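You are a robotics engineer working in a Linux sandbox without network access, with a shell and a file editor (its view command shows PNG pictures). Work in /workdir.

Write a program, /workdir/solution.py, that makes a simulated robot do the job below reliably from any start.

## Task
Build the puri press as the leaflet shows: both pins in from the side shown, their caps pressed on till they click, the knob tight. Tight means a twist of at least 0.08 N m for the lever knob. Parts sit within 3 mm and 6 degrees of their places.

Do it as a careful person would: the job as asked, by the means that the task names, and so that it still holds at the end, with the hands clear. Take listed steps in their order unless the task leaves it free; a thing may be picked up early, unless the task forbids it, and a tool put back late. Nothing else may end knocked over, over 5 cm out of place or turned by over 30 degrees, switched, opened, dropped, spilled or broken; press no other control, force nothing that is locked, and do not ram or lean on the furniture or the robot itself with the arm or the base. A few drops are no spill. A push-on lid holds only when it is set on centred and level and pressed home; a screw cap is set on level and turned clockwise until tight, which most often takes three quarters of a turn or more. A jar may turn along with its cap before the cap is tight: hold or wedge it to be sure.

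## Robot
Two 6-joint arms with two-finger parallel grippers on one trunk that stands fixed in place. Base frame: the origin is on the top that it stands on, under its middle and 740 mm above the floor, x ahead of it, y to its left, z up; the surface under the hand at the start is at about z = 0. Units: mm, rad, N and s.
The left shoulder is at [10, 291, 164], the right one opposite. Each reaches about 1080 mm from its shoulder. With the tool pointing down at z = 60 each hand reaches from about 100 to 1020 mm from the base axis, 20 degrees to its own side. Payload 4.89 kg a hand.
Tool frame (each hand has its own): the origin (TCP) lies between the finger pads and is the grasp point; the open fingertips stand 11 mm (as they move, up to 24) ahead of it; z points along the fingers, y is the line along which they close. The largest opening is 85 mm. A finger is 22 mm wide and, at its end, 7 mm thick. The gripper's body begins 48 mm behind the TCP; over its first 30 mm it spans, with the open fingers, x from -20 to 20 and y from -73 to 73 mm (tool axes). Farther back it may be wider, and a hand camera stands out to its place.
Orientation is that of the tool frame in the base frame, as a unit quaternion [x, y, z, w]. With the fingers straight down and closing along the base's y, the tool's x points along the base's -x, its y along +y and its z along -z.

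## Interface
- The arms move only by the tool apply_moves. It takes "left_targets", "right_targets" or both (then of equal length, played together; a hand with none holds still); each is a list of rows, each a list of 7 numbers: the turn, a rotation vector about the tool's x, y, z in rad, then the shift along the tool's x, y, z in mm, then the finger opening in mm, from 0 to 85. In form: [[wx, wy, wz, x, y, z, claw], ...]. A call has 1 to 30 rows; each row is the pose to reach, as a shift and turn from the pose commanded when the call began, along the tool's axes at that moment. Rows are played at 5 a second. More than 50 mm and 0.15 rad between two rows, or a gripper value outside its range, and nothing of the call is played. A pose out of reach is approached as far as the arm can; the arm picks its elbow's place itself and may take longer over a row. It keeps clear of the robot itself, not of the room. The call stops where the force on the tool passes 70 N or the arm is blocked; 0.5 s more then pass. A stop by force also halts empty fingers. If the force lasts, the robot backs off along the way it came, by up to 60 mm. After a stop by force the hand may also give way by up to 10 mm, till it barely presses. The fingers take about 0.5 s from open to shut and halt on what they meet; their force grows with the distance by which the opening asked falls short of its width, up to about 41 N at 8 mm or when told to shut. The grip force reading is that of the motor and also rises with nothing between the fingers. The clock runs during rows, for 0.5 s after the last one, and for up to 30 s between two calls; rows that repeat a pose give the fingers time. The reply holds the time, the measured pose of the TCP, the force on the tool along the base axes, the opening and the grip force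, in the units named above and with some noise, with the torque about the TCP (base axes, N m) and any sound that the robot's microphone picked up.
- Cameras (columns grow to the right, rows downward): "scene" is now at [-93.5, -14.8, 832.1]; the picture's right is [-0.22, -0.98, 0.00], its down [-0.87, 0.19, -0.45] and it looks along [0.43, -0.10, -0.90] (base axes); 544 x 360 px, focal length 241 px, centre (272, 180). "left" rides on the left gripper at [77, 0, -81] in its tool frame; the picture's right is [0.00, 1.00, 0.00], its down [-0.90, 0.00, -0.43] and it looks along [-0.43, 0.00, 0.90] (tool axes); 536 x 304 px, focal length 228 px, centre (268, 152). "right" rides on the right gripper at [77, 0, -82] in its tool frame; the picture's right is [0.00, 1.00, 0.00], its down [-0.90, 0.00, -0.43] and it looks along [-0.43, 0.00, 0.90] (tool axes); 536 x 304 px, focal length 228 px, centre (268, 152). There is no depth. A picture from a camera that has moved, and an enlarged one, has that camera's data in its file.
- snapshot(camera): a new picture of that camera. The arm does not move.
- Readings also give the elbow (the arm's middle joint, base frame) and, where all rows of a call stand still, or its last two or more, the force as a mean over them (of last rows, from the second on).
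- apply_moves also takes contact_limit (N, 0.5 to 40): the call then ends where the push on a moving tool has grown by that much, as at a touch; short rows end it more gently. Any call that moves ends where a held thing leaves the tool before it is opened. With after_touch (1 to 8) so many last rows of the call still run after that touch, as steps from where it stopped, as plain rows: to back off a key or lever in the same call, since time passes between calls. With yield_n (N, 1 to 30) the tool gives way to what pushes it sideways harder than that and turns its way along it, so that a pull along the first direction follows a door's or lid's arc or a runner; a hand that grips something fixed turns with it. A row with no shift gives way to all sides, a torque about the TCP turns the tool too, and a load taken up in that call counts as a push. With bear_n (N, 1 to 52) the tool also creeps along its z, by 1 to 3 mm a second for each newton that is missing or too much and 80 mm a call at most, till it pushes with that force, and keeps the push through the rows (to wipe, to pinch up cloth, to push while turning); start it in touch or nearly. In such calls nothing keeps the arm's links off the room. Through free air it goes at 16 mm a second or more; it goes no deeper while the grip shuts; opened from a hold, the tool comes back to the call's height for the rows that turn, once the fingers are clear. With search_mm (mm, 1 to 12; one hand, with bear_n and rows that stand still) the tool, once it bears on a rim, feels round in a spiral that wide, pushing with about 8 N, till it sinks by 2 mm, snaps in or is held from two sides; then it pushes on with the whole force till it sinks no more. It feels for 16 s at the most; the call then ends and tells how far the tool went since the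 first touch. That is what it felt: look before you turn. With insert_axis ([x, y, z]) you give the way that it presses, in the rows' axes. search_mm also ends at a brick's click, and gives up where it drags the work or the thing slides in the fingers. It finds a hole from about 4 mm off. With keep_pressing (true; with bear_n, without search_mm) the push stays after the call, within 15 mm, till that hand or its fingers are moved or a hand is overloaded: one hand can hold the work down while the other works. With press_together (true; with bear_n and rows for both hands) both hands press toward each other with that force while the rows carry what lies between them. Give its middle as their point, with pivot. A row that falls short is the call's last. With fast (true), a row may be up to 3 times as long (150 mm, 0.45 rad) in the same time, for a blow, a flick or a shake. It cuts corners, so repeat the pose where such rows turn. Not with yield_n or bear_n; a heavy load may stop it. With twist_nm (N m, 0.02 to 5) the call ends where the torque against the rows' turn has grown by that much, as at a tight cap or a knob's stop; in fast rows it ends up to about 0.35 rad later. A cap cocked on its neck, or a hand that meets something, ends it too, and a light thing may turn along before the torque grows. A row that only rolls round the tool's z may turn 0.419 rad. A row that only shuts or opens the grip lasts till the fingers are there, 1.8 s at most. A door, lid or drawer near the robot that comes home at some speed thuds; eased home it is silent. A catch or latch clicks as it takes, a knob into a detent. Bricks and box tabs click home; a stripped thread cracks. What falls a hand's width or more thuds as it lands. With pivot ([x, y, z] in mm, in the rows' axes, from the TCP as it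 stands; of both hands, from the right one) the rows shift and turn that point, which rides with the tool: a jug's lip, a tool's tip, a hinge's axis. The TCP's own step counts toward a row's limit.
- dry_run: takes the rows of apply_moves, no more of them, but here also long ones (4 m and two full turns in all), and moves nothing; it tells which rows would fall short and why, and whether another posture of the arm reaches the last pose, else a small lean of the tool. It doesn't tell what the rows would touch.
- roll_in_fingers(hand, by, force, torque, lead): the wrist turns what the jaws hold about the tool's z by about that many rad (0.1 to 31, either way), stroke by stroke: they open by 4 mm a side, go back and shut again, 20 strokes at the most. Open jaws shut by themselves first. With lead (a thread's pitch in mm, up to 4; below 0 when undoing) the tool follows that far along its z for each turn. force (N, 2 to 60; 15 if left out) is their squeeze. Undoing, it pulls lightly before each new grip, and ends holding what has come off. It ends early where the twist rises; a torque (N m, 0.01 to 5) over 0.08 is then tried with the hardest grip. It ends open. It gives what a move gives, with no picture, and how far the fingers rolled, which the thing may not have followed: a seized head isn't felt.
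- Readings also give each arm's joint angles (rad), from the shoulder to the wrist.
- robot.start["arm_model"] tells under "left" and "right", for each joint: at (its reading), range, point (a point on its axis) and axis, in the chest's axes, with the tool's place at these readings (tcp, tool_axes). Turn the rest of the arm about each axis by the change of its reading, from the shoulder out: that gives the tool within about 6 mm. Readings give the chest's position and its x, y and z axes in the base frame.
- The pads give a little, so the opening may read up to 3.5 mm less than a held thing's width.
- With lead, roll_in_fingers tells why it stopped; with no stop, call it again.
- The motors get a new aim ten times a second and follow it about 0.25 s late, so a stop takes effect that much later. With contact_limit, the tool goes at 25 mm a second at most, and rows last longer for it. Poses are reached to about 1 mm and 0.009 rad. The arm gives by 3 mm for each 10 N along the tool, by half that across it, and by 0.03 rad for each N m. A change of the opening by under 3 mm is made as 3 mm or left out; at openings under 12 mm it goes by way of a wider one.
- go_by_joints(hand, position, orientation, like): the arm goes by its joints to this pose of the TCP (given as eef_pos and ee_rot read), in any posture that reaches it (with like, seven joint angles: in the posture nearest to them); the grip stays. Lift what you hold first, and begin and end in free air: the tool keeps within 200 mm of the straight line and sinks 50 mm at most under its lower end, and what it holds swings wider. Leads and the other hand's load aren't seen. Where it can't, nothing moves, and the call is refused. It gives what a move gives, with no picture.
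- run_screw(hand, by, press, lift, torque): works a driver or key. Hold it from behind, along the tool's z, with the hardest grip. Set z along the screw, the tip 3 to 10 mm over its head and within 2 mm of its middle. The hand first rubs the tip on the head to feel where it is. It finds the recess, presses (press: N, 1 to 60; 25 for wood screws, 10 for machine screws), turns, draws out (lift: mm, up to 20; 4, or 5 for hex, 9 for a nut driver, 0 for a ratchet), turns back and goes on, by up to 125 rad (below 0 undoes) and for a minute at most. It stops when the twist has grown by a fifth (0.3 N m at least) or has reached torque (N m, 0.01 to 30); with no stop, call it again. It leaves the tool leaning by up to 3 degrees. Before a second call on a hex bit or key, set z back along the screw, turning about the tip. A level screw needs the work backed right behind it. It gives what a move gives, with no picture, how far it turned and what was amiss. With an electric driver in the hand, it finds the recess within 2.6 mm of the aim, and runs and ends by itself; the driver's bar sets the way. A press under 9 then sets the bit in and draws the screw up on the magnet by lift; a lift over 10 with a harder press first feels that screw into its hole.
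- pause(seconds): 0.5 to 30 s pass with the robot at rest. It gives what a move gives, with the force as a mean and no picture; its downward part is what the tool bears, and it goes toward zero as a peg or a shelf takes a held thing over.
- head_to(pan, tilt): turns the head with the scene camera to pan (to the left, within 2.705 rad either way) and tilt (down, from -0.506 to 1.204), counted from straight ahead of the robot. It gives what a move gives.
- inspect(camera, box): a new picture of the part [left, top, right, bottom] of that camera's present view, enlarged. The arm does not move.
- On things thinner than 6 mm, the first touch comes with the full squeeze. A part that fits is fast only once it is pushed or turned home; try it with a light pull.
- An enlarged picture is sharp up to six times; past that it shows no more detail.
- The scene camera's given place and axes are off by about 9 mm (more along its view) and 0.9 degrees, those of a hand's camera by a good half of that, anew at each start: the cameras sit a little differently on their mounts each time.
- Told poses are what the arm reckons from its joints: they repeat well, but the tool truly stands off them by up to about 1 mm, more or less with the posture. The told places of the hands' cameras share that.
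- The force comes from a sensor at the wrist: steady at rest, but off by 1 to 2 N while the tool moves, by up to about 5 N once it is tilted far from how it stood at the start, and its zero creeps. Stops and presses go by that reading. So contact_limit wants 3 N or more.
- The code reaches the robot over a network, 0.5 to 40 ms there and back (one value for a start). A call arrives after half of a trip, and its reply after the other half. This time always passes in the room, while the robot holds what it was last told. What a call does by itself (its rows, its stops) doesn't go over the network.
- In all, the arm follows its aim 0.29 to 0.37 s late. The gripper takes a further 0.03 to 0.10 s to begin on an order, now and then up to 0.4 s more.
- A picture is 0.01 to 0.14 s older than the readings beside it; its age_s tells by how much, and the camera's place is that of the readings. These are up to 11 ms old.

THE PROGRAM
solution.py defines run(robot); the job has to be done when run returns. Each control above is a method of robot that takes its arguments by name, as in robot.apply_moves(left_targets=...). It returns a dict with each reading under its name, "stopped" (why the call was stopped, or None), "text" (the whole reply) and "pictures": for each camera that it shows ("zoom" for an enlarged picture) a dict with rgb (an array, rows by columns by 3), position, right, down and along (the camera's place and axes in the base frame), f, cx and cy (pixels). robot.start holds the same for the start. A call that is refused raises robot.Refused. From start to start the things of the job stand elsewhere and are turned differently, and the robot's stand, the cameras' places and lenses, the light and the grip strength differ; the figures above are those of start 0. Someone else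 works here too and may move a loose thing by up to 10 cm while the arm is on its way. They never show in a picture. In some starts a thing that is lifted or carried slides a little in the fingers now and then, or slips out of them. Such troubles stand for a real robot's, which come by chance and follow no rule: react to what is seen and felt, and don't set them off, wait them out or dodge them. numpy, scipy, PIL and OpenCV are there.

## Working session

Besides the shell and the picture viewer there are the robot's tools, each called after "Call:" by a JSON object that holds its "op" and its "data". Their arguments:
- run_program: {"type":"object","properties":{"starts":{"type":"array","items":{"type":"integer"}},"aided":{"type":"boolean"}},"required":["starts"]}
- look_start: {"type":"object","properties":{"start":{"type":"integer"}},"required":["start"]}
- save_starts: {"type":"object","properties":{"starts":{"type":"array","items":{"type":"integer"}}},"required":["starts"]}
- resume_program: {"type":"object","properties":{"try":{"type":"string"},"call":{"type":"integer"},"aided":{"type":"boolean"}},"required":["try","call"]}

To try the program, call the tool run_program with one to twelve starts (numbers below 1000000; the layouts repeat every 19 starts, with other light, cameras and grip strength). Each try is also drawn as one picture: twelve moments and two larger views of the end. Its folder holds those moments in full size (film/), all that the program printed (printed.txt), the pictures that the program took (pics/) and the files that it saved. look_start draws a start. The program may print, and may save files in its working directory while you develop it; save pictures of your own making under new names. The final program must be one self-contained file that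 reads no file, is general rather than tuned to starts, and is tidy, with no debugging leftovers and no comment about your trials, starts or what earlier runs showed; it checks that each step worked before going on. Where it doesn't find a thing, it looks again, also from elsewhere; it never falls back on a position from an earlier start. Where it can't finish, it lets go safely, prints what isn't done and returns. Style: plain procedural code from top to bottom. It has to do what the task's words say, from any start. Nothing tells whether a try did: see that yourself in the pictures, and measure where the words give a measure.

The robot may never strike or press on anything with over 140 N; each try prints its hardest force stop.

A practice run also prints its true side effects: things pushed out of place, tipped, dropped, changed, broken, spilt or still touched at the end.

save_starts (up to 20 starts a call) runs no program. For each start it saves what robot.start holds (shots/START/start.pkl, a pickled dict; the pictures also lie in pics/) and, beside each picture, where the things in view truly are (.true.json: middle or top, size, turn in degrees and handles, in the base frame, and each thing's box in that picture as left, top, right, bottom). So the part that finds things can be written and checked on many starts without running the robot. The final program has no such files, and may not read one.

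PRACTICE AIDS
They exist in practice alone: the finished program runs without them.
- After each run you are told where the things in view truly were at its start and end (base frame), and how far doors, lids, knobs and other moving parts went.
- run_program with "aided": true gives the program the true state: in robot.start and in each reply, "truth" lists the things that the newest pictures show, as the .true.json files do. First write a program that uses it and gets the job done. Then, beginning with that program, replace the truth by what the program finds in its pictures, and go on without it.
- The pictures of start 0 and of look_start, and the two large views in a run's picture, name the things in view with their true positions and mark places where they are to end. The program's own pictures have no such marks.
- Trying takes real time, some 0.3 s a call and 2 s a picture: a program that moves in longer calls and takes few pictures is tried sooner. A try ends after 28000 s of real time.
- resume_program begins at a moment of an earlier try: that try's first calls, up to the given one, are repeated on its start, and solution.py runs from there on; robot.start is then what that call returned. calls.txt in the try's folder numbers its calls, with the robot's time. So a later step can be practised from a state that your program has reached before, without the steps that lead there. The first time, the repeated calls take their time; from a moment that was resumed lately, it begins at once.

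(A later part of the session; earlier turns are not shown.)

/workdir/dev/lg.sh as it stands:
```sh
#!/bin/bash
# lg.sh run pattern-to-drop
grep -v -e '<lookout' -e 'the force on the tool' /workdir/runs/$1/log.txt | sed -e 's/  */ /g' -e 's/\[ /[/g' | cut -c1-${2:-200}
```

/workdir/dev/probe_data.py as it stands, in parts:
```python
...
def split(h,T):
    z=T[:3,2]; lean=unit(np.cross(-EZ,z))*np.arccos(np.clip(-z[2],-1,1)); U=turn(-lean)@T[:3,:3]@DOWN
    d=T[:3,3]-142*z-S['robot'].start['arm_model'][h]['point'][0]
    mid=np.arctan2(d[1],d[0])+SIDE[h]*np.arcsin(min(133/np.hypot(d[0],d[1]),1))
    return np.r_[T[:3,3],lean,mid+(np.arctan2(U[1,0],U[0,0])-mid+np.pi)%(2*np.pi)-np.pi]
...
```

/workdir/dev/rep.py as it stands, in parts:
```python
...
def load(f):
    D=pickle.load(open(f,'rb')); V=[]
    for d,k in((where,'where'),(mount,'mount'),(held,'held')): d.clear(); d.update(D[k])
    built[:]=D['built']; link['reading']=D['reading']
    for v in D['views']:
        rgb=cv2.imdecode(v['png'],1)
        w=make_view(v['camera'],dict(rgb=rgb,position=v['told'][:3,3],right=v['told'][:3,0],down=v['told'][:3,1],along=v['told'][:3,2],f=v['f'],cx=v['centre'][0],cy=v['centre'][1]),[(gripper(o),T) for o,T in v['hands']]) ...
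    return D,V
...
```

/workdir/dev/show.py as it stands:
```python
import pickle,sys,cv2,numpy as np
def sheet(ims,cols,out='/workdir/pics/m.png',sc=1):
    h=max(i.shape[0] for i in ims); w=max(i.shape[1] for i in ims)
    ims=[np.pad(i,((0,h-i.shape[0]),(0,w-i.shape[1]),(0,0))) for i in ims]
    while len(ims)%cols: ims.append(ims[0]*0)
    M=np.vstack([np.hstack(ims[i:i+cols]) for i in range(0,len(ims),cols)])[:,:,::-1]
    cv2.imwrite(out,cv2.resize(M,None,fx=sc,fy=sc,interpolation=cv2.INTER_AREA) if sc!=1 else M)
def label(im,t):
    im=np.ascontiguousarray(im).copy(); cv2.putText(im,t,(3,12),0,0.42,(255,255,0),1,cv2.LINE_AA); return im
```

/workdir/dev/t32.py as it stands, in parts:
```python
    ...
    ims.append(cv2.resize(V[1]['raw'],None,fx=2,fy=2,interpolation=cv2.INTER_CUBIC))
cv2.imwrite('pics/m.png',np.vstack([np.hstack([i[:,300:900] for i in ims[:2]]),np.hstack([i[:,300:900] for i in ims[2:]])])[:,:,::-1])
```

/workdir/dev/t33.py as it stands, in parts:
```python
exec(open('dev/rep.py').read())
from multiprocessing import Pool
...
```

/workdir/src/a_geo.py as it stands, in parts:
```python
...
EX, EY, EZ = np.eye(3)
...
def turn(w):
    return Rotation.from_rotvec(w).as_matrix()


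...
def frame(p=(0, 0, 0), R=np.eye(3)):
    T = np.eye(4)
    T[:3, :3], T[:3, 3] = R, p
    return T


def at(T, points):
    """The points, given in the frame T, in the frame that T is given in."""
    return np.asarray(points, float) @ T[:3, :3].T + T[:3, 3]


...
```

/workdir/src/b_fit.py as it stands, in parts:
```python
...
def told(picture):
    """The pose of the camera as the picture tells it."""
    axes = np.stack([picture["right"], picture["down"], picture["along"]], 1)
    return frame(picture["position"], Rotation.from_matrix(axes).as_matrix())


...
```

Call:
{"op": "run_program", "data": {"starts": [2017,2036,2014,2016,2025,2015,2018,2023,2024,2026,2031,2032], "aided": true}}

```text
start 2017: the program ran to its end; ended at 758 s after 430 calls; force stops 0; side effects: none; picture: runs/035_start2017/film.png
truly, at the start (base frame, mm): press plate middle [369.0, 95.0, 25.0], turned -90.0 degrees; press lever middle [292.0, -384.0, 25.0], turned -86.0 degrees; hinge pin middle [237.0, 143.0, 26.0], turned -85.0 degrees; hinge pin middle [237.0, 39.0, 26.0], turned -85.0 degrees; lever knob middle [327.0, -220.0, 28.0], turned 169.0 degrees; pin cap middle [249.0, -333.0, 28.0], turned 0.0 degrees; pin cap middle [309.0, -333.0, 28.0], turned 0.0 degrees; puri press leaflet middle [603.0, -168.0, 133.0], turned -87.0 degrees; press base middle [332.0, -100.0, 45.0], turned -90.0 degrees; small bamboo board middle [340.0, -100.0, 13.0], turned -90.0 degrees; red chutney pot middle [528.0, 371.0, 26.0], turned -90.0 degrees; egg pakoda middle [444.0, 371.0, 25.0], turned -60.0 degrees
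truly, at the end (base frame, mm): press plate middle [346.0, -103.0, 45.0], turned -91.0 degrees; press lever middle [341.0, -103.0, 71.0], turned -90.0 degrees; hinge pin middle [425.0, -101.0, 42.0], turned 179.0 degrees; hinge pin middle [238.0, -99.0, 66.0], turned -1.0 degrees; lever knob middle [443.0, -103.0, 90.0], turned 177.0 degrees; pin cap middle [238.0, -132.0, 66.0], turned -1.0 degrees; pin cap middle [424.0, -134.0, 42.0], turned 179.0 degrees; green chutney pot middle [528.0, 449.0, 26.0], turned -90.0 degrees; egg pakoda middle [444.0, 449.0, 25.0], turned -130.0 degrees; egg pakoda middle [368.0, 449.0, 25.0], turned 90.0 degrees; platter middle [450.0, 410.0, 6.0], turned -90.0 degrees; red chutney pot middle [528.0, 371.0, 26.0], turned -90.0 degrees; egg pakoda middle [444.0, 371.0, 25.0], turned -60.0 degrees; egg pakoda middle [368.0, 371.0, 25.0], turned 160.0 degrees
The press is built.

start 2036: the program ran to its end; ended at 808 s after 446 calls; force stops 0; side effects: none; picture: runs/035_start2036/film.png
truly, at the start (base frame, mm): press plate middle [369.0, 95.0, 25.0], turned -90.0 degrees; press lever middle [292.0, -384.0, 25.0], turned -86.0 degrees; hinge pin middle [237.0, 143.0, 26.0], turned -85.0 degrees; hinge pin middle [237.0, 39.0, 26.0], turned -85.0 degrees; lever knob middle [327.0, -220.0, 28.0], turned 169.0 degrees; puri press leaflet middle [603.0, -168.0, 133.0], turned -87.0 degrees; red chutney pot middle [528.0, 371.0, 26.0], turned -90.0 degrees; egg pakoda middle [444.0, 371.0, 25.0], turned -60.0 degrees; press base middle [332.0, -100.0, 45.0], turned -90.0 degrees; small bamboo board middle [340.0, -100.0, 13.0], turned -90.0 degrees; egg pakoda middle [368.0, 371.0, 25.0], turned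 160.0 degrees
truly, at the end (base frame, mm): press plate middle [346.0, -101.0, 45.0], turned -90.0 degrees; press lever middle [342.0, -100.0, 71.0], turned -89.0 degrees; hinge pin middle [425.0, -99.0, 42.0], turned 180.0 degrees; hinge pin middle [238.0, -97.0, 66.0], turned 180.0 degrees; lever knob middle [443.0, -99.0, 90.0], turned -176.0 degrees; pin cap middle [238.0, -130.0, 66.0], turned 0.0 degrees; pin cap middle [425.0, -132.0, 42.0], turned 0.0 degrees; green chutney pot middle [528.0, 449.0, 26.0], turned -90.0 degrees; egg pakoda middle [444.0, 449.0, 25.0], turned -130.0 degrees; egg pakoda middle [368.0, 449.0, 25.0], turned 90.0 degrees; platter middle [450.0, 410.0, 6.0], turned -90.0 degrees; red chutney pot middle [528.0, 371.0, 26.0], turned -90.0 degrees; egg pakoda middle [444.0, 371.0, 25.0], turned -60.0 degrees; egg pakoda middle [368.0, 371.0, 25.0], turned 160.0 degrees
Setback: the plate isn't where it was.
The press is built.

start 2014: the program ran to its end; ended at 757 s after 419 calls; force stops 0; side effects: none; picture: runs/035_start2014/film.png
truly, at the start (base frame, mm): press plate middle [375.0, 150.0, 25.0], turned 82.0 degrees; press lever middle [343.0, -205.0, 33.0], turned -90.0 degrees; hinge pin middle [237.0, 193.0, 26.0], turned -85.0 degrees; hinge pin middle [237.0, 89.0, 26.0], turned -85.0 degrees; lever knob middle [361.0, -325.0, 28.0], turned 124.0 degrees; pin cap middle [249.0, -283.0, 28.0], turned 0.0 degrees; pin cap middle [309.0, -283.0, 28.0], turned 0.0 degrees; puri press leaflet middle [599.0, -74.0, 133.0], turned -90.0 degrees; press base middle [332.0, -50.0, 45.0], turned -90.0 degrees; small bamboo board middle [340.0, -50.0, 13.0], turned -90.0 degrees
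truly, at the end (base frame, mm): press plate middle [345.0, -52.0, 45.0], turned -89.0 degrees; press lever middle [341.0, -51.0, 71.0], turned -88.0 degrees; hinge pin middle [424.0, -48.0, 42.0], turned -179.0 degrees; hinge pin middle [238.0, -50.0, 66.0], turned 1.0 degrees; lever knob middle [442.0, -48.0, 90.0], turned 148.0 degrees; pin cap middle [238.0, -84.0, 66.0], turned 1.0 degrees; pin cap middle [425.0, -82.0, 42.0], turned 1.0 degrees; green chutney pot middle [528.0, 499.0, 26.0], turned -90.0 degrees; egg pakoda middle [444.0, 499.0, 25.0], turned -130.0 degrees; egg pakoda middle [368.0, 499.0, 25.0], turned 90.0 degrees; red chutney pot middle [528.0, 421.0, 26.0], turned -90.0 degrees; egg pakoda middle [444.0, 421.0, 25.0], turned -60.0 degrees; platter middle [450.0, 460.0, 6.0], turned -90.0 degrees; egg pakoda middle [368.0, 421.0, 25.0], turned 160.0 degrees
The press is built.

start 2016: the program ran to its end; ended at 987 s after 655 calls; force stops 0; side effects: none; picture: runs/035_start2016/film.png
truly, at the start (base frame, mm): press plate middle [269.0, 245.0, 25.0], turned -90.0 degrees; press lever middle [200.0, -143.0, 25.0], turned -87.0 degrees; hinge pin middle [137.0, 189.0, 26.0], turned -85.0 degrees; lever knob middle [347.0, -211.0, 28.0], turned -108.0 degrees; pin cap middle [149.0, -183.0, 28.0], turned 0.0 degrees; puri press leaflet middle [510.0, 134.0, 133.0], turned -90.0 degrees; red chutney pot middle [428.0, 521.0, 26.0], turned -90.0 degrees; egg pakoda middle [344.0, 521.0, 25.0], turned -60.0 degrees
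truly, at the end (base frame, mm): press plate middle [245.0, 48.0, 45.0], turned -90.0 degrees; press lever middle [241.0, 47.0, 71.0], turned -90.0 degrees; hinge pin middle [324.0, 51.0, 42.0], turned -180.0 degrees; hinge pin middle [138.0, 50.0, 66.0], turned -2.0 degrees; lever knob middle [342.0, 46.0, 90.0], turned -77.0 degrees; pin cap middle [138.0, 17.0, 66.0], turned -1.0 degrees; pin cap middle [324.0, 18.0, 42.0], turned 1.0 degrees; green chutney pot middle [428.0, 599.0, 26.0], turned -90.0 degrees; red chutney pot middle [428.0, 521.0, 26.0], turned -90.0 degrees; egg pakoda middle [344.0, 599.0, 25.0], turned -130.0 degrees; egg pakoda middle [344.0, 521.0, 25.0], turned -60.0 degrees; platter middle [350.0, 560.0, 6.0], turned -90.0 degrees
Setback: the plate slipped out of the fingers.
Setback: the fingers didn't get down to the lever.
Setback: the lever caught on its way in.
Setback: the right hand didn't get where it was sent.
The press is built.

start 2025: the program ran to its end; ended at 989 s after 680 calls; force stops 0; side effects: none; picture: runs/035_start2025/film.png
truly, at the start (base frame, mm): press plate middle [269.0, 245.0, 25.0], turned -90.0 degrees; press lever middle [243.0, -105.0, 33.0], turned -90.0 degrees; hinge pin middle [137.0, 189.0, 26.0], turned -85.0 degrees; lever knob middle [329.0, -161.0, 28.0], turned -16.0 degrees; pin cap middle [149.0, -183.0, 28.0], turned 0.0 degrees; pin cap middle [209.0, -183.0, 28.0], turned 0.0 degrees; red chutney pot middle [428.0, 521.0, 26.0], turned -90.0 degrees; green chutney pot middle [428.0, 599.0, 26.0], turned -90.0 degrees; egg pakoda middle [344.0, 521.0, 25.0], turned -60.0 degrees; puri press leaflet middle [493.0, 119.0, 133.0], turned -91.0 degrees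; platter middle [350.0, 560.0, 6.0], turned -90.0 degrees
truly, at the end (base frame, mm): press plate middle [246.0, 49.0, 45.0], turned -90.0 degrees; press lever middle [241.0, 49.0, 71.0], turned -90.0 degrees; hinge pin middle [138.0, 52.0, 66.0], turned -1.0 degrees; hinge pin middle [325.0, 51.0, 42.0], turned -179.0 degrees; lever knob middle [343.0, 50.0, 90.0], turned 2.0 degrees; pin cap middle [138.0, 18.0, 66.0], turned -180.0 degrees; pin cap middle [325.0, 18.0, 42.0], turned 0.0 degrees; red chutney pot middle [428.0, 521.0, 26.0], turned -90.0 degrees; green chutney pot middle [428.0, 599.0, 26.0], turned -90.0 degrees; platter middle [350.0, 560.0, 6.0], turned -90.0 degrees
Setback: the lever caught on its way in.
Setback: the fingers didn't close on the knob.
The press is built.

start 2015: the program ran to its end; ended at 800 s after 452 calls; force stops 0; side effects: none; picture: runs/035_start2015/film.png
truly, at the start (base frame, mm): press plate middle [319.0, 195.0, 25.0], turned -90.0 degrees; press lever middle [293.0, -155.0, 33.0], turned -90.0 degrees; hinge pin middle [187.0, 243.0, 26.0], turned -85.0 degrees; hinge pin middle [187.0, 139.0, 26.0], turned -85.0 degrees; lever knob middle [409.0, -251.0, 28.0], turned 141.0 degrees; puri press leaflet middle [558.0, -2.0, 133.0], turned -89.0 degrees; press base middle [282.0, 0.0, 45.0], turned -90.0 degrees; red chutney pot middle [478.0, 471.0, 26.0], turned -90.0 degrees; small bamboo board middle [290.0, 0.0, 13.0], turned -90.0 degrees; egg pakoda middle [394.0, 471.0, 25.0], turned -60.0 degrees
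truly, at the end (base frame, mm): press plate middle [296.0, -1.0, 45.0], turned -90.0 degrees; press lever middle [293.0, -1.0, 71.0], turned -89.0 degrees; hinge pin middle [189.0, 1.0, 65.0], turned 1.0 degrees; hinge pin middle [375.0, 2.0, 42.0], turned 0.0 degrees; lever knob middle [394.0, 0.0, 90.0], turned -178.0 degrees; pin cap middle [189.0, -32.0, 66.0], turned 1.0 degrees; pin cap middle [375.0, -31.0, 42.0], turned 0.0 degrees; green chutney pot middle [478.0, 549.0, 26.0], turned -90.0 degrees; red chutney pot middle [478.0, 471.0, 26.0], turned -90.0 degrees; egg pakoda middle [394.0, 549.0, 25.0], turned -130.0 degrees; egg pakoda middle [394.0, 471.0, 25.0], turned -60.0 degrees; platter middle [400.0, 510.0, 6.0], turned -90.0 degrees
Setback: the lever sat askew.
The press is built.

start 2018: the program ran to its end; ended at 776 s after 458 calls; force stops 0; side effects: none; picture: runs/035_start2018/film.png
truly, at the start (base frame, mm): press plate middle [330.0, 231.0, 25.0], turned 16.0 degrees; press lever middle [293.0, -155.0, 33.0], turned -90.0 degrees; hinge pin middle [187.0, 243.0, 26.0], turned -85.0 degrees; hinge pin middle [187.0, 139.0, 26.0], turned -85.0 degrees; lever knob middle [386.0, -202.0, 28.0], turned 78.0 degrees; pin cap middle [199.0, -233.0, 28.0], turned 0.0 degrees; pin cap middle [259.0, -233.0, 28.0], turned 0.0 degrees; puri press leaflet middle [557.0, -13.0, 133.0], turned -87.0 degrees; red chutney pot middle [478.0, 471.0, 26.0], turned -90.0 degrees; press base middle [282.0, 0.0, 45.0], turned -90.0 degrees; egg pakoda middle [394.0, 471.0, 25.0], turned -60.0 degrees; small bamboo board middle [290.0, 0.0, 13.0], turned -90.0 degrees; egg pakoda middle [318.0, 471.0, 25.0], turned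 160.0 degrees; platter middle [400.0, 510.0, 6.0], turned -90.0 degrees; green chutney pot middle [478.0, 549.0, 26.0], turned -90.0 degrees
truly, at the end (base frame, mm): press plate middle [296.0, -2.0, 45.0], turned -89.0 degrees; press lever middle [292.0, -3.0, 71.0], turned -89.0 degrees; hinge pin middle [188.0, 0.0, 66.0], turned 0.0 degrees; hinge pin middle [375.0, 2.0, 42.0], turned -179.0 degrees; lever knob middle [393.0, -2.0, 90.0], turned 109.0 degrees; pin cap middle [188.0, -33.0, 66.0], turned 0.0 degrees; pin cap middle [375.0, -32.0, 42.0], turned 1.0 degrees; green chutney pot middle [478.0, 549.0, 26.0], turned -90.0 degrees; red chutney pot middle [478.0, 471.0, 26.0], turned -90.0 degrees; egg pakoda middle [394.0, 471.0, 25.0], turned -60.0 degrees; platter middle [400.0, 510.0, 6.0], turned -90.0 degrees
Setback: the lever sat askew.
The press is built.

start 2023: the program ran to its end; ended at 813 s after 439 calls; force stops 0; side effects: none; picture: runs/035_start2023/film.png
truly, at the start (base frame, mm): press plate middle [319.0, 195.0, 25.0], turned -90.0 degrees; press lever middle [293.0, -155.0, 33.0], turned -90.0 degrees; hinge pin middle [187.0, 243.0, 26.0], turned -85.0 degrees; hinge pin middle [187.0, 139.0, 26.0], turned -85.0 degrees; lever knob middle [305.0, -221.0, 28.0], turned 56.0 degrees; pin cap middle [199.0, -233.0, 28.0], turned 0.0 degrees; puri press leaflet middle [546.0, 29.0, 133.0], turned -88.0 degrees; red chutney pot middle [478.0, 471.0, 26.0], turned -90.0 degrees; egg pakoda middle [394.0, 471.0, 25.0], turned -60.0 degrees; egg pakoda middle [318.0, 471.0, 25.0], turned 160.0 degrees; press base middle [282.0, 0.0, 45.0], turned -90.0 degrees; platter middle [400.0, 510.0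, 6.0], turned -90.0 degrees; green chutney pot middle [478.0, 549.0, 26.0], turned -90.0 degrees; small bamboo board middle [290.0, 0.0, 13.0], turned -90.0 degrees; egg pakoda middle [394.0, 549.0, 25.0], turned -130.0 degrees
truly, at the end (base frame, mm): press plate middle [295.0, -2.0, 45.0], turned -92.0 degrees; press lever middle [291.0, 0.0, 71.0], turned -90.0 degrees; hinge pin middle [187.0, 4.0, 66.0], turned -2.0 degrees; hinge pin middle [374.0, -1.0, 42.0], turned 178.0 degrees; lever knob middle [392.0, -1.0, 90.0], turned 89.0 degrees; pin cap middle [187.0, -29.0, 66.0], turned -2.0 degrees; pin cap middle [373.0, -35.0, 42.0], turned -2.0 degrees; green chutney pot middle [478.0, 549.0, 26.0], turned -90.0 degrees; red chutney pot middle [478.0, 471.0, 26.0], turned -90.0 degrees; egg pakoda middle [394.0, 549.0, 25.0], turned -130.0 degrees; egg pakoda middle [394.0, 471.0, 25.0], turned -60.0 degrees; platter middle [400.0, 510.0, 6.0], turned -90.0 degrees
The press is built.

start 2024: the program ran to its end; ended at 810 s after 502 calls; force stops 0; side effects: none; picture: runs/035_start2024/film.png
truly, at the start (base frame, mm): press plate middle [269.0, 195.0, 25.0], turned -90.0 degrees; press lever middle [243.0, -155.0, 33.0], turned -90.0 degrees; hinge pin middle [137.0, 243.0, 26.0], turned -85.0 degrees; hinge pin middle [137.0, 139.0, 26.0], turned -85.0 degrees; lever knob middle [308.0, -266.0, 28.0], turned 91.0 degrees; puri press leaflet middle [496.0, 44.0, 133.0], turned -90.0 degrees; red chutney pot middle [428.0, 471.0, 26.0], turned -90.0 degrees; egg pakoda middle [344.0, 471.0, 25.0], turned -60.0 degrees; press base middle [232.0, 0.0, 45.0], turned -90.0 degrees; small bamboo board middle [240.0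, 0.0, 13.0], turned -90.0 degrees
truly, at the end (base frame, mm): press plate middle [245.0, -3.0, 45.0], turned -90.0 degrees; press lever middle [242.0, -4.0, 71.0], turned -91.0 degrees; hinge pin middle [325.0, -2.0, 42.0], turned 180.0 degrees; hinge pin middle [138.0, 1.0, 66.0], turned 179.0 degrees; lever knob middle [343.0, -5.0, 90.0], turned 123.0 degrees; pin cap middle [138.0, -32.0, 66.0], turned 180.0 degrees; pin cap middle [324.0, -35.0, 42.0], turned 0.0 degrees; green chutney pot middle [428.0, 549.0, 26.0], turned -90.0 degrees; red chutney pot middle [428.0, 471.0, 26.0], turned -90.0 degrees; egg pakoda middle [344.0, 471.0, 25.0], turned -60.0 degrees; platter middle [350.0, 510.0, 6.0], turned -90.0 degrees
Setback: the knob isn't where it was.
Setback: the lever sat askew.
The press is built.

start 2026: the program ran to its end; ended at 741 s after 422 calls; force stops 0; side effects: none; picture: runs/035_start2026/film.png
truly, at the start (base frame, mm): press plate middle [369.0, 245.0, 25.0], turned -90.0 degrees; press lever middle [343.0, -105.0, 33.0], turned -90.0 degrees; hinge pin middle [237.0, 293.0, 26.0], turned -85.0 degrees; hinge pin middle [237.0, 189.0, 26.0], turned -85.0 degrees; lever knob middle [407.0, -232.0, 28.0], turned 98.0 degrees; puri press leaflet middle [606.0, 90.0, 133.0], turned -91.0 degrees; red chutney pot middle [528.0, 521.0, 26.0], turned -90.0 degrees; press base middle [332.0, 50.0, 45.0], turned -90.0 degrees; egg pakoda middle [444.0, 521.0, 25.0], turned -60.0 degrees; small bamboo board middle [340.0, 50.0, 13.0], turned -90.0 degrees; egg pakoda middle [368.0, 521.0, 25.0], turned 160.0 degrees; platter middle [450.0, 560.0, 6.0], turned -90.0 degrees; green chutney pot middle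 [528.0, 599.0, 26.0], turned -90.0 degrees; egg pakoda middle [444.0, 599.0, 25.0], turned -130.0 degrees
truly, at the end (base frame, mm): press plate middle [346.0, 49.0, 45.0], turned -90.0 degrees; press lever middle [341.0, 48.0, 71.0], turned -90.0 degrees; hinge pin middle [238.0, 52.0, 66.0], turned -1.0 degrees; hinge pin middle [425.0, 52.0, 42.0], turned 0.0 degrees; lever knob middle [443.0, 48.0, 90.0], turned 149.0 degrees; pin cap middle [238.0, 19.0, 66.0], turned -1.0 degrees; pin cap middle [425.0, 19.0, 42.0], turned 0.0 degrees; green chutney pot middle [528.0, 599.0, 26.0], turned -90.0 degrees; red chutney pot middle [528.0, 521.0, 26.0], turned -90.0 degrees; egg pakoda middle [444.0, 599.0, 25.0], turned -130.0 degrees; egg pakoda middle [444.0, 521.0, 25.0], turned -60.0 degrees; platter middle [450.0, 560.0, 6.0], turned -90.0 degrees; egg pakoda middle [368.0, 599.0, 25.0], turned 90.0 degrees; egg pakoda middle [368.0, 521.0, 25.0], turned 160.0 degrees
The press is built.

start 2031: the program ran to its end; ended at 774 s after 423 calls; force stops 0; side effects: none; picture: runs/035_start2031/film.png
truly, at the start (base frame, mm): press plate middle [369.0, 195.0, 25.0], turned -90.0 degrees; press lever middle [343.0, -155.0, 33.0], turned -90.0 degrees; hinge pin middle [237.0, 243.0, 26.0], turned -85.0 degrees; hinge pin middle [237.0, 139.0, 26.0], turned -85.0 degrees; lever knob middle [341.0, -275.0, 28.0], turned -95.0 degrees; puri press leaflet middle [610.0, -3.0, 133.0], turned -92.0 degrees; red chutney pot middle [528.0, 471.0, 26.0], turned -90.0 degrees; press base middle [332.0, 0.0, 45.0], turned -90.0 degrees; egg pakoda middle [444.0, 471.0, 25.0], turned -60.0 degrees; small bamboo board middle [340.0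, 0.0, 13.0], turned -90.0 degrees; egg pakoda middle [368.0, 471.0, 25.0], turned 160.0 degrees; platter middle [450.0, 510.0, 6.0], turned -90.0 degrees; green chutney pot middle [528.0, 549.0, 26.0], turned -90.0 degrees
truly, at the end (base frame, mm): press plate middle [345.0, -2.0, 45.0], turned -89.0 degrees; press lever middle [341.0, -2.0, 71.0], turned -89.0 degrees; hinge pin middle [238.0, -1.0, 66.0], turned 1.0 degrees; hinge pin middle [424.0, 2.0, 42.0], turned -179.0 degrees; lever knob middle [443.0, 0.0, 90.0], turned -52.0 degrees; pin cap middle [239.0, -34.0, 66.0], turned 1.0 degrees; pin cap middle [425.0, -32.0, 42.0], turned 1.0 degrees; green chutney pot middle [528.0, 549.0, 26.0], turned -90.0 degrees; egg pakoda middle [444.0, 549.0, 25.0], turned -130.0 degrees; red chutney pot middle [528.0, 471.0, 26.0], turned -90.0 degrees; egg pakoda middle [444.0, 471.0, 25.0], turned -60.0 degrees; platter middle [450.0, 510.0, 6.0], turned -90.0 degrees; egg pakoda middle [368.0, 471.0, 25.0], turned 160.0 degrees
The press is built.

start 2032: the program ran to its end; ended at 719 s after 427 calls; force stops 0; side effects: none; picture: runs/035_start2032/film.png
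truly, at the start (base frame, mm): press plate middle [319.0, 195.0, 25.0], turned -90.0 degrees; press lever middle [293.0, -155.0, 33.0], turned -90.0 degrees; hinge pin middle [187.0, 243.0, 26.0], turned -85.0 degrees; hinge pin middle [187.0, 139.0, 26.0], turned -85.0 degrees; lever knob middle [288.0, -288.0, 28.0], turned 146.0 degrees; pin cap middle [199.0, -233.0, 28.0], turned 0.0 degrees; puri press leaflet middle [554.0, 42.0, 133.0], turned -86.0 degrees; press base middle [282.0, 0.0, 45.0], turned -90.0 degrees; small bamboo board middle [290.0, 0.0, 13.0], turned -90.0 degrees; red chutney pot middle [478.0, 471.0, 26.0], turned -90.0 degrees; egg pakoda middle [394.0, 471.0, 25.0], turned -60.0 degrees
truly, at the end (base frame, mm): press plate middle [295.0, -2.0, 45.0], turned -89.0 degrees; press lever middle [290.0, -2.0, 71.0], turned -88.0 degrees; hinge pin middle [187.0, -1.0, 66.0], turned 0.0 degrees; hinge pin middle [374.0, 2.0, 42.0], turned 0.0 degrees; lever knob middle [391.0, 1.0, 90.0], turned -169.0 degrees; pin cap middle [188.0, -34.0, 66.0], turned 1.0 degrees; pin cap middle [375.0, -31.0, 42.0], turned -179.0 degrees; green chutney pot middle [478.0, 549.0, 26.0], turned -90.0 degrees; red chutney pot middle [478.0, 471.0, 26.0], turned -90.0 degrees; egg pakoda middle [394.0, 549.0, 25.0], turned -130.0 degrees; egg pakoda middle [394.0, 471.0, 25.0], turned -60.0 degrees; platter middle [400.0, 510.0, 6.0], turned -90.0 degrees
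The press is built.
```

```bash
cd /workdir; for r in 2015 2018 2024; do echo == $r; dev/lg.sh 035_start$r 230 | grep -v '^ [a-z]' | awk '/true_up 0/,0'; done; echo; for r in 2016 2025; do echo == $r; dev/lg.sh 035_start$r 250 | grep -v '^ [a-z]' | awk '/build LEVER 0/,/build NEAR PIN 0/'; done
```

```text
== 2015
 730.5 1834 true_up 0
 750.1 1862 <measure plate rel [0.42 0.05 0.43] rot [-0. -0. 0.01] base [281.55 -1.75 12.19] 0.78 sh [0.55 0.61 0.68 0.68] off 0.43 mid 0.1 d041
 750.1 1867 <measure lever rel [-1.39 -0.74 0.16] rot [0.03 -0. -0.02] base [281.57 -1.72 12.12] 0.70 sh [0.55 0.63 0.73 0.78] off 0.44 mid -2.6 d042
 766.0 1883 <feel left short 0.0 F[-0.8 -0.6 0.9]
 768.2 1887 <settle left [-0.72 -0.47 0.73] 0.013
 771.2 1894 <feel left short 0.0 F[-0.9 0. 1.1]
 774.4 1898 !! true_up the lever sat askew
 774.4 1898 true_up 1
 789.1 1921 <measure plate rel [0.55 0.12 0.74] rot [-0.01 -0. 0. ] base [281.54 -2.06 11.67] 0.72 sh [0.55 0.62 0.66 0.65] off 0.48 mid 0.2 d043
 789.1 1925 <measure lever rel [0.37 -1.04 0.16] rot [0.02 -0. 0. ] base [281.56 -2. 11.71] 0.71 sh [0.53 0.63 0.69 0.81] off 0.55 mid -0.8 d044
 800.2 1936 end
== 2018
 708.7 1708 true_up 0
 727.4 1735 <measure plate rel [0.46 -0.89 0.14] rot [-0. -0. -0.] base [281.88 -2.91 11.74] 0.83 sh [0.64 0.68 0.82 0.66] off 0.36 mid -0.9 d041
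 727.4 1739 <measure lever rel [-1.16 -0.87 0.08] rot [0. -0. -0.01] base [281.92 -2.96 11.86] 0.84 sh [0.65 0.67 0.75 0.73] off 0.26 mid -2.3 d042
 742.7 1756 <feel left short 0.0 F[-0.7 -0.1 0.6]
 744.9 1759 <settle left [0.55 0. 0.07] 0.005
 747.6 1765 <feel left short 0.0 F[0.1 -0.7 0. ]
 750.8 1769 !! true_up the lever sat askew
 750.8 1769 true_up 1
 765.1 1792 <measure plate rel [0.41 -0.8 0.01] rot [0. -0. -0.] base [282.1 -2.98 11.68] 0.84 sh [0.66 0.66 0.81 0.68] off 0.29 mid -0.8 d043
 765.1 1797 <measure lever rel [-0.89 -0.82 0.06] rot [0.01 -0. -0. ] base [282.23 -3.08 11.8 ] 0.85 sh [0.64 0.66 0.78 0.81] off 0.32 mid -1.1 d044
 775.9 1807 end
== 2024
 745.8 1787 true_up 0
 761.9 1810 <measure plate rel [-0.2 0.19 0.15] rot [-0. -0.01 0.01] base [230.6 -3.59 11.89] -0.48 sh [0.58 0.68 0.66 0.71] off 0.28 mid 0.2 d044
 761.9 1814 <measure lever rel [-1.56 -0.82 0.05] rot [0.01 -0. -0.01] base [230.59 -3.62 11.92] -0.43 sh [0.58 0.69 0.79 0.81] off 0.34 mid -1.5 d045
 777.6 1831 <feel left short 0.0 F[0.5 0.1 0.9]
 779.6 1833 <settle left [0.22 0.19 0.35] 0.015
 782.2 1839 <feel left short 0.0 F[0.8 -1.3 -0.3]
 785.2 1843 !! true_up the lever sat askew
 785.2 1843 true_up 1
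 799.8 1864 <measure plate rel [0.06 0.3 0.26] rot [-0. -0. -0.] base [230.32 -3.76 11.62] -0.41 sh [0.59 0.7 0.68 0.74] off 0.29 mid 0.3 d046
 799.8 1868 <measure lever rel [-0.52 0.38 0.07] rot [0. -0. -0.01] base [230.42 -3.86 11.93] -0.41 sh [0.59 0.69 0.8 0.83] off 0.20 mid -0.3 d047
 810.5 1879 end

== 2016
 375.4 1127 build LEVER 0
 395.1 1166 <identify lever True [198.1 -144.2 19.9] z[0. -0. 1.] yaw2.6 sh [0.62 0.62] d023
 395.1 1176 <plan_pick right [175. -145. 39.] z[-0. 0. -1.] x[-1. -0.05 0. ] rest None dry 163
 409.3 1202 <identify lever True [198.2 -144.2 20.1] z[0. -0. 1.] yaw2.6 sh [0.63 0.59 0.71] d024
 427.4 1219 <feel right short 4.3 F[0.5 0.2 1.7]
 428.9 1222 !! pick_up the fingers didn't get down to the lever
 428.9 1222 !! build the fingers didn't get down to the lever
 428.9 1222 build LEVER 1
 428.9 1222 overview (0.5,)
 446.9 1247 <take_stock d025
 456.4 1275 <identify lever True [198.1 -144.1 20. ] z[0. -0.01 1. ] yaw2.6 sh [0.63 0.63] d026
 456.4 1285 <plan_pick right [200. -144. 39.] z[-0. 0.01 -1. ] x[-1. -0.05 0. ] rest None dry 177
 471.4 1308 <identify lever True [198.3 -144.1 20.1] z[0. -0.01 1. ] yaw2.6 sh [0.6 0.61 0.71] d027
 490.7 1328 <feel right short 0.0 F[0.4 0.2 0.4]
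 492.7 1330 <settle right [0.51 0.27 -0.34] 0.009
 496.0 1336 <pick_up opening 15.9 grip 39.0
 496.0 1336 line_up lever
 502.9 1353 <measure lever rel [-0.69 -0.11 53.07] rot [-0.01 0. 0.01] base [231. 48.11 12.55] -1.38 sh [0.62 0.41 0.74 0.69] off 0.48 mid 0.5 inhand [0.54 0.1 -1.38] 0.002 d028
 506.1 1362 <measure lever rel [0.57 -0.85 26.25] rot [-0. 0.01 0.01] base [231.17 47.9 12.84] -1.62 sh [0.65 0.4 0.83 0.45] off 0.47 mid 0.2 inhand [0.37 -0.09 -1.46] 0.003 d029
 509.2 1367 <settle right [0.37 0.08 -0.47] 0.012
 511.0 1370 <feel right short 23.6 F[0.2 0.5 -1.1]
 511.0 1370 <lower right height 20.6 F[0.2 0.5 -1.1]
 511.9 1372 !! build the lever caught on its way in
 511.9 1372 build LEVER 2
 511.9 1372 overview (1.0,)
 521.9 1395 <take_stock d030
 521.9 1396 put_down lever
 529.5 1410 <feel right short 15.7 F[0.1 -0.1 -0.5]
 529.5 1410 <lower right height 0.7 F[0.1 -0.1 -0.5]
 533.5 1415 <take_note None ['right hand out of reach, approached as far as the arm can: row 4 (row 4: the arm would meet the other arm; short by 12.0 mm and 0.0 rad)'] FL[0.3 -0.1 -0.8] FR[0. -0.4 0.1]
 533.5 1415 !! put_down the right hand didn't get where it was sent
 533.5 1415 !! build the right hand didn't get where it was sent
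 533.5 1415 build LEVER 3
 533.5 1415 overview (0.0,)
 552.7 1449 <take_stock d031
 561.9 1464 <identify lever True [276.9 221.8 21. ] z[0.01 0. 1. ] yaw-0.2 sh [0.68 0.74] d032
 561.9 1465 <plan_pick left [254. 222. 40.] z[-0.01 -0. -1. ] x[-1. 0. 0.01] rest None dry 202
 566.9 1473 <identify lever True [276.9 221.9 21.1] z[0.01 0.01 1. ] yaw-0.2 sh [0.7 0.73 0.64] d033
 572.1 1482 <feel left short 0.0 F[0.1 -0.1 -0.6]
 572.1 1482 <settle left [-0.05 0.24 -0.18] 0.006
 575.4 1491 <pick_up opening 15.9 grip 38.7
 575.4 1491 line_up lever
 581.9 1513 <measure lever rel [0.83 -0.15 51.23] rot [0.01 0.01 -0.01] base [231.58 48.54 12.02] -1.01 sh [0.61 0.64 0.69 0.7 ] off 0.56 mid -0.8 inhand [-0.76 -0.56 -0.5 ] 0.001 d034
 585.4 1522 <measure lever rel [-0.29 0.51 25.98] rot [0. -0. -0.01] base [231.64 48.51 12.45] -0.97 sh [0.58 0.67 0.63 0.79] off 0.27 mid -0.4 inhand [-0.34 -0.71 -0.66] 0.004 d035
 587.9 1527 <settle left [0.39 -0.13 0.08] 0.006
 592.6 1534 <feel left short 2.9 F[1.1 -0.7 -2.7]
 592.6 1534 <lower left height -0.1 F[1.1 -0.7 -2.7]
 595.6 1538 check lever
 595.6 1542 <measure lever rel [0.13 -0.47 -0.26] rot [0.01 0. 0. ] base [231.62 48.25 12.14] -1.02 sh [0.67 0.62 0.69 0.77] off 0.35 mid -0.4 d036
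 595.6 1542 build NEAR PIN 0
== 2025
 293.5 980 build LEVER 0
 312.6 1013 <identify lever True [242.1 -104.4 27. ] z[-0. 0.01 1. ] yaw0.3 sh [0.73 0.69] d020
 312.6 1015 <plan_pick right [219. -104. 46.] z[0. -0.01 -1. ] x[-1. -0.01 -0. ] rest None dry 72
 317.7 1024 <identify lever True [242.1 -104.3 27.1] z[-0. 0.01 1. ] yaw0.3 sh [0.72 0.73 0.72] d021
 322.9 1030 <feel right short 0.0 F[-0.3 0.1 0.9]
 325.0 1034 <settle right [0.69 0.46 0.31] 0.009
 328.3 1042 <pick_up opening 16.0 grip 26.5
 328.3 1042 line_up lever
 334.3 1060 <measure lever rel [0.57 0.06 50.08] rot [-0. -0. -0.] base [232.88 50.2 11.33] -0.01 sh [0.63 0.59 0.66 0.68] off 0.21 mid -0.1 inhand [0.55 0.03 -0.16] -0.000 d022
 337.9 1070 <measure lever rel [-0.64 0.49 26.06] rot [-0. 0. 0.] base [232.62 49.91 12.01] -0.28 sh [0.67 0.54 0.73 0.63] off 0.25 mid 0.8 inhand [0.58 0.53 -0.58] 0.000 d023
 341.1 1076 <settle right [-0.41 -0.1 -0.13] 0.007
 344.9 1085 <feel right short 8.4 F[-0.5 0.3 -0.9]
 344.9 1085 <lower right height 5.4 F[-0.5 0.3 -0.9]
 346.2 1088 !! build the lever caught on its way in
 346.2 1088 build LEVER 1
 346.2 1088 overview (0.5,)
 355.8 1126 <take_stock d024
 355.8 1144 line_up lever
 373.2 1158 <measure lever rel [0.63 -0.95 56.47] rot [-0.01 0.08 -0. ] base [232.9 50.22 11.83] -0.01 sh [0.53 0.65 0.76 0.68] off 0.42 mid -1.1 inhand [0.25 0.06 -7.34] 0.084 d025
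 376.8 1166 <measure lever rel [0.38 0.47 25.79] rot [-0.01 0.01 0.01] base [233.62 50.04 13.33] -0.61 sh [0.65 0.56 0.81 0.59] off 0.26 mid 1.5 inhand [-0.07 0.22 -7.14] 0.080 d026
 379.9 1171 <settle right [-0.25 -0.84 -0.61] 0.006
 384.4 1179 <feel right short 2.9 F[-0.5 0. -1.2]
 384.4 1179 <lower right height -0.1 F[-0.5 0. -1.2]
 387.4 1182 check lever
 387.4 1186 <measure lever rel [0.33 0.47 -0.98] rot [-0.02 0.01 -0. ] base [233.88 50.81 12.55] -0.30 sh [0.43 0.61 0.62 0.64] off 0.45 mid 0.2 d027
 387.4 1186 build NEAR PIN 0
```

```bash
cd /workdir && ls runs/035_start2016 | head -100 | tr '\n' ' '; ls runs/035_start2016/pics | head -20 | tr '\n' ' '; ls runs/035_start2016/film; ls shots | tr '\n' ' '; ls pics | tr '\n' ' '; df -h /workdir | tail -1
```

```text
calls.txt d000.jpg d001.jpg d002.jpg d003.jpg d004.jpg d005.jpg d006.jpg d007.jpg d008.jpg d009.jpg d010.jpg d011.jpg d012.jpg d013.jpg d014.jpg d015.jpg d016.jpg d017.jpg d018.jpg d019.jpg d020.jpg d021.jpg d022.jpg d023.jpg d024.jpg d025.jpg d026.jpg d027.jpg d028.jpg d029.jpg d030.jpg d031.jpg d032.jpg d033.jpg d034.jpg d035.jpg d036.jpg d037.jpg d038.jpg d039.jpg d040.jpg d041.jpg d042.jpg d043.jpg d044.jpg d045.jpg d046.jpg d047.jpg d048.jpg d049.jpg d050.jpg d051.jpg d052.jpg d053.jpg d054.jpg d055.jpg film film.png log.txt pics printed.txt s000.pkl s001.pkl s002.pkl s003.pkl s004.pkl s005.pkl s006.pkl s007.pkl s008.pkl s009.pkl s010.pkl s011.pkl s012.pkl s013.pkl s014.pkl s015.pkl s016.pkl s017.pkl s018.pkl s019.pkl s020.pkl s021.pkl s022.pkl s023.pkl s024.pkl s025.pkl s026.pkl s027.pkl s028.pkl s029.pkl s030.pkl s031.pkl s032.pkl s033.pkl s034.pkl s035.pkl s036.pkl s037.pkl 000_left.json 000_left.png 000_right.json 000_right.png 000_scene.json 000_scene.png 009_scene.json 009_scene.png 010_zoom.json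 010_zoom.png 015_zoom.json 015_zoom.png 019_zoom.json 019_zoom.png 025_zoom.json 025_zoom.png 032_zoom.json 032_zoom.png 037_zoom.json 037_zoom.png 00_0s.png
01_24s.png
02_65s.png
03_117s.png
04_152s.png
05_223s.png
06_284s.png
07_405s.png
08_516s.png
09_639s.png
10_905s.png
11_987s.png
0 1 10 11 12 13 14 15 16 17 18 2 3 4 5 6 7 8 9 958 963 964 965 967 968 all_scene.png m.png m1.png m2.png /dev/vda        252G  3.7G   78G   5% /
```

View /workdir/runs/035_start2017/film.png

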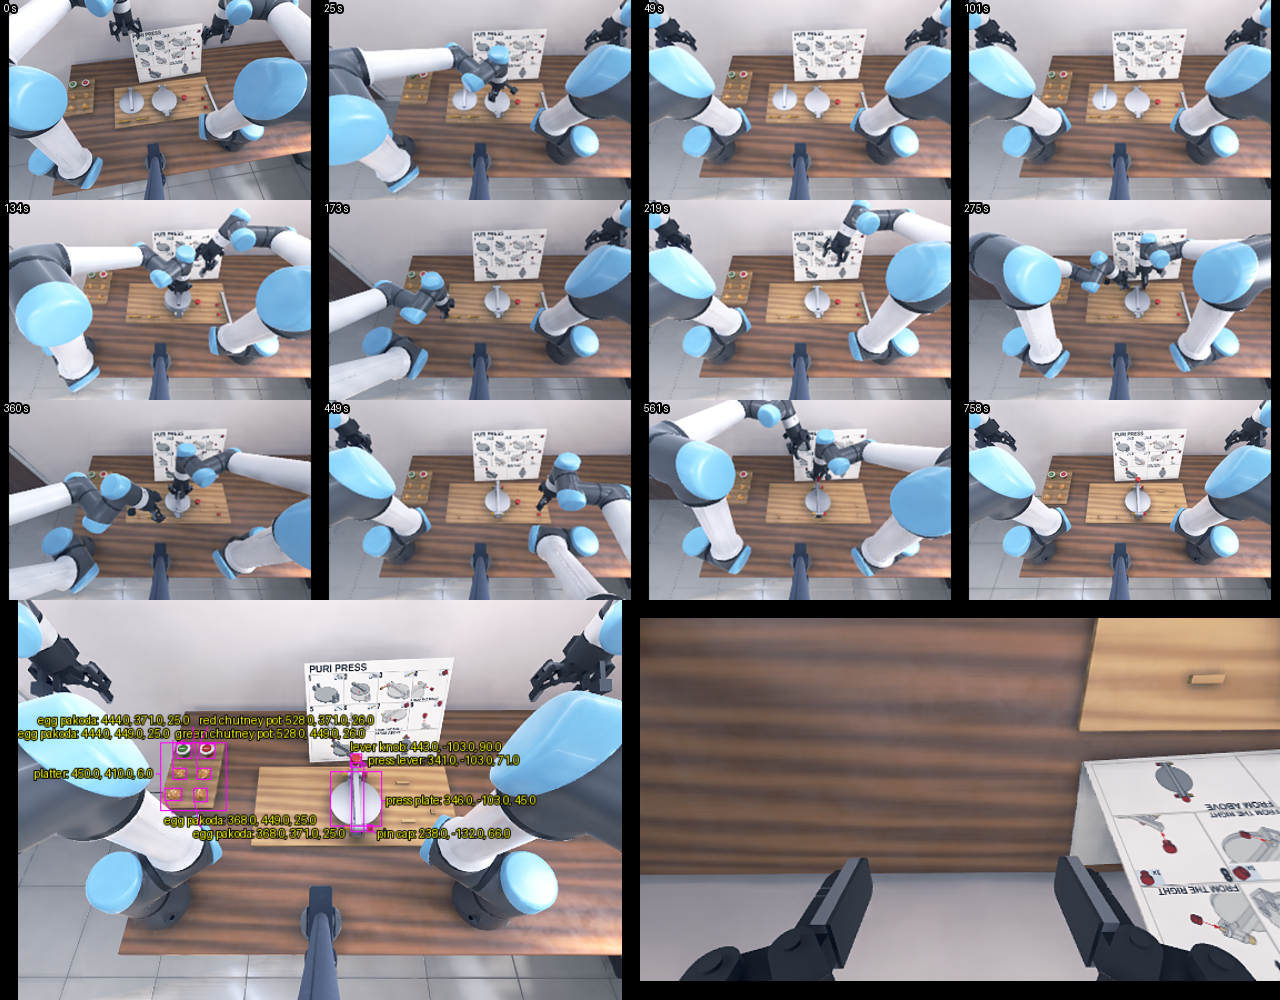

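```bash
cd /workdir && cat > dev/t36.py <<'E'
exec(open('dev/rep.py').read())
import json
runs={}
for d in sorted(glob.glob('runs/03[45]_*')):
    runs[int(d.split('start')[1])%19]=d
ims=[]
for L in sorted(runs):
    d=runs[L]
    D=pickle.load(open(d+'/s002.pkl','rb')); T=D['where']['leaflet']@frame(R=turn(0.506*EY))
    bestv=None
    for j in sorted(glob.glob(d+'/pics/*.json')):
        if 'true' in j: continue
        P=json.load(open(j)); 
        if bestv is None: pass
        try: C=told(P)
        except Exception as e: print(P); raise
        g=at(T,[[0,210,303],[0,-210,303],[0,-210,0],[0,210,0]]); q=at(inv(C),g)
        if (q[:,2]<50).any(): continue
        uv=q[:,:2]/q[:,2:]*P['f']+[P['cx'],P['cy']]
        inside=((uv>-15)&(uv<2*np.array([P['cx'],P['cy']])+15)).all()
        area=cv2.contourArea(uv.astype(np.float32))
        if inside and (bestv is None or area>bestv[0]): bestv=(area,j,uv)
    if bestv is None: print(L,'none'); continue
    im=cv2.imread(bestv[1][:-5]+'.png'); H=cv2.getPerspectiveTransform(bestv[2].astype(np.float32),np.float32([[0,0],[420,0],[420,303],[0,303]]))
    w=cv2.warpPerspective(im,H,(420,303),flags=cv2.INTER_CUBIC); cv2.putText(w,f'L{L}',(360,20),0,0.6,(0,0,255),2); ims.append(w)
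while len(ims)%4: ims.append(0*ims[0])
cv2.imwrite('pics/m.png',np.vstack([np.hstack(ims[i:i+4]) for i in range(0,len(ims),4)]))
print(len(runs))
E
head -c 600 runs/035_start2016/pics/010_zoom.json; python dev/t36.py
```

```text
{"position": [-91.2, 0.1, 832.6], "right": [0.0006, -1.0, 0.0], "down": [-0.8918, -0.0006, -0.4525], "along": [0.4525, 0.0003, -0.8918], "f": 594.2, "cx": 271.7, "cy": 196.5, "age_s": 0.031}19
```

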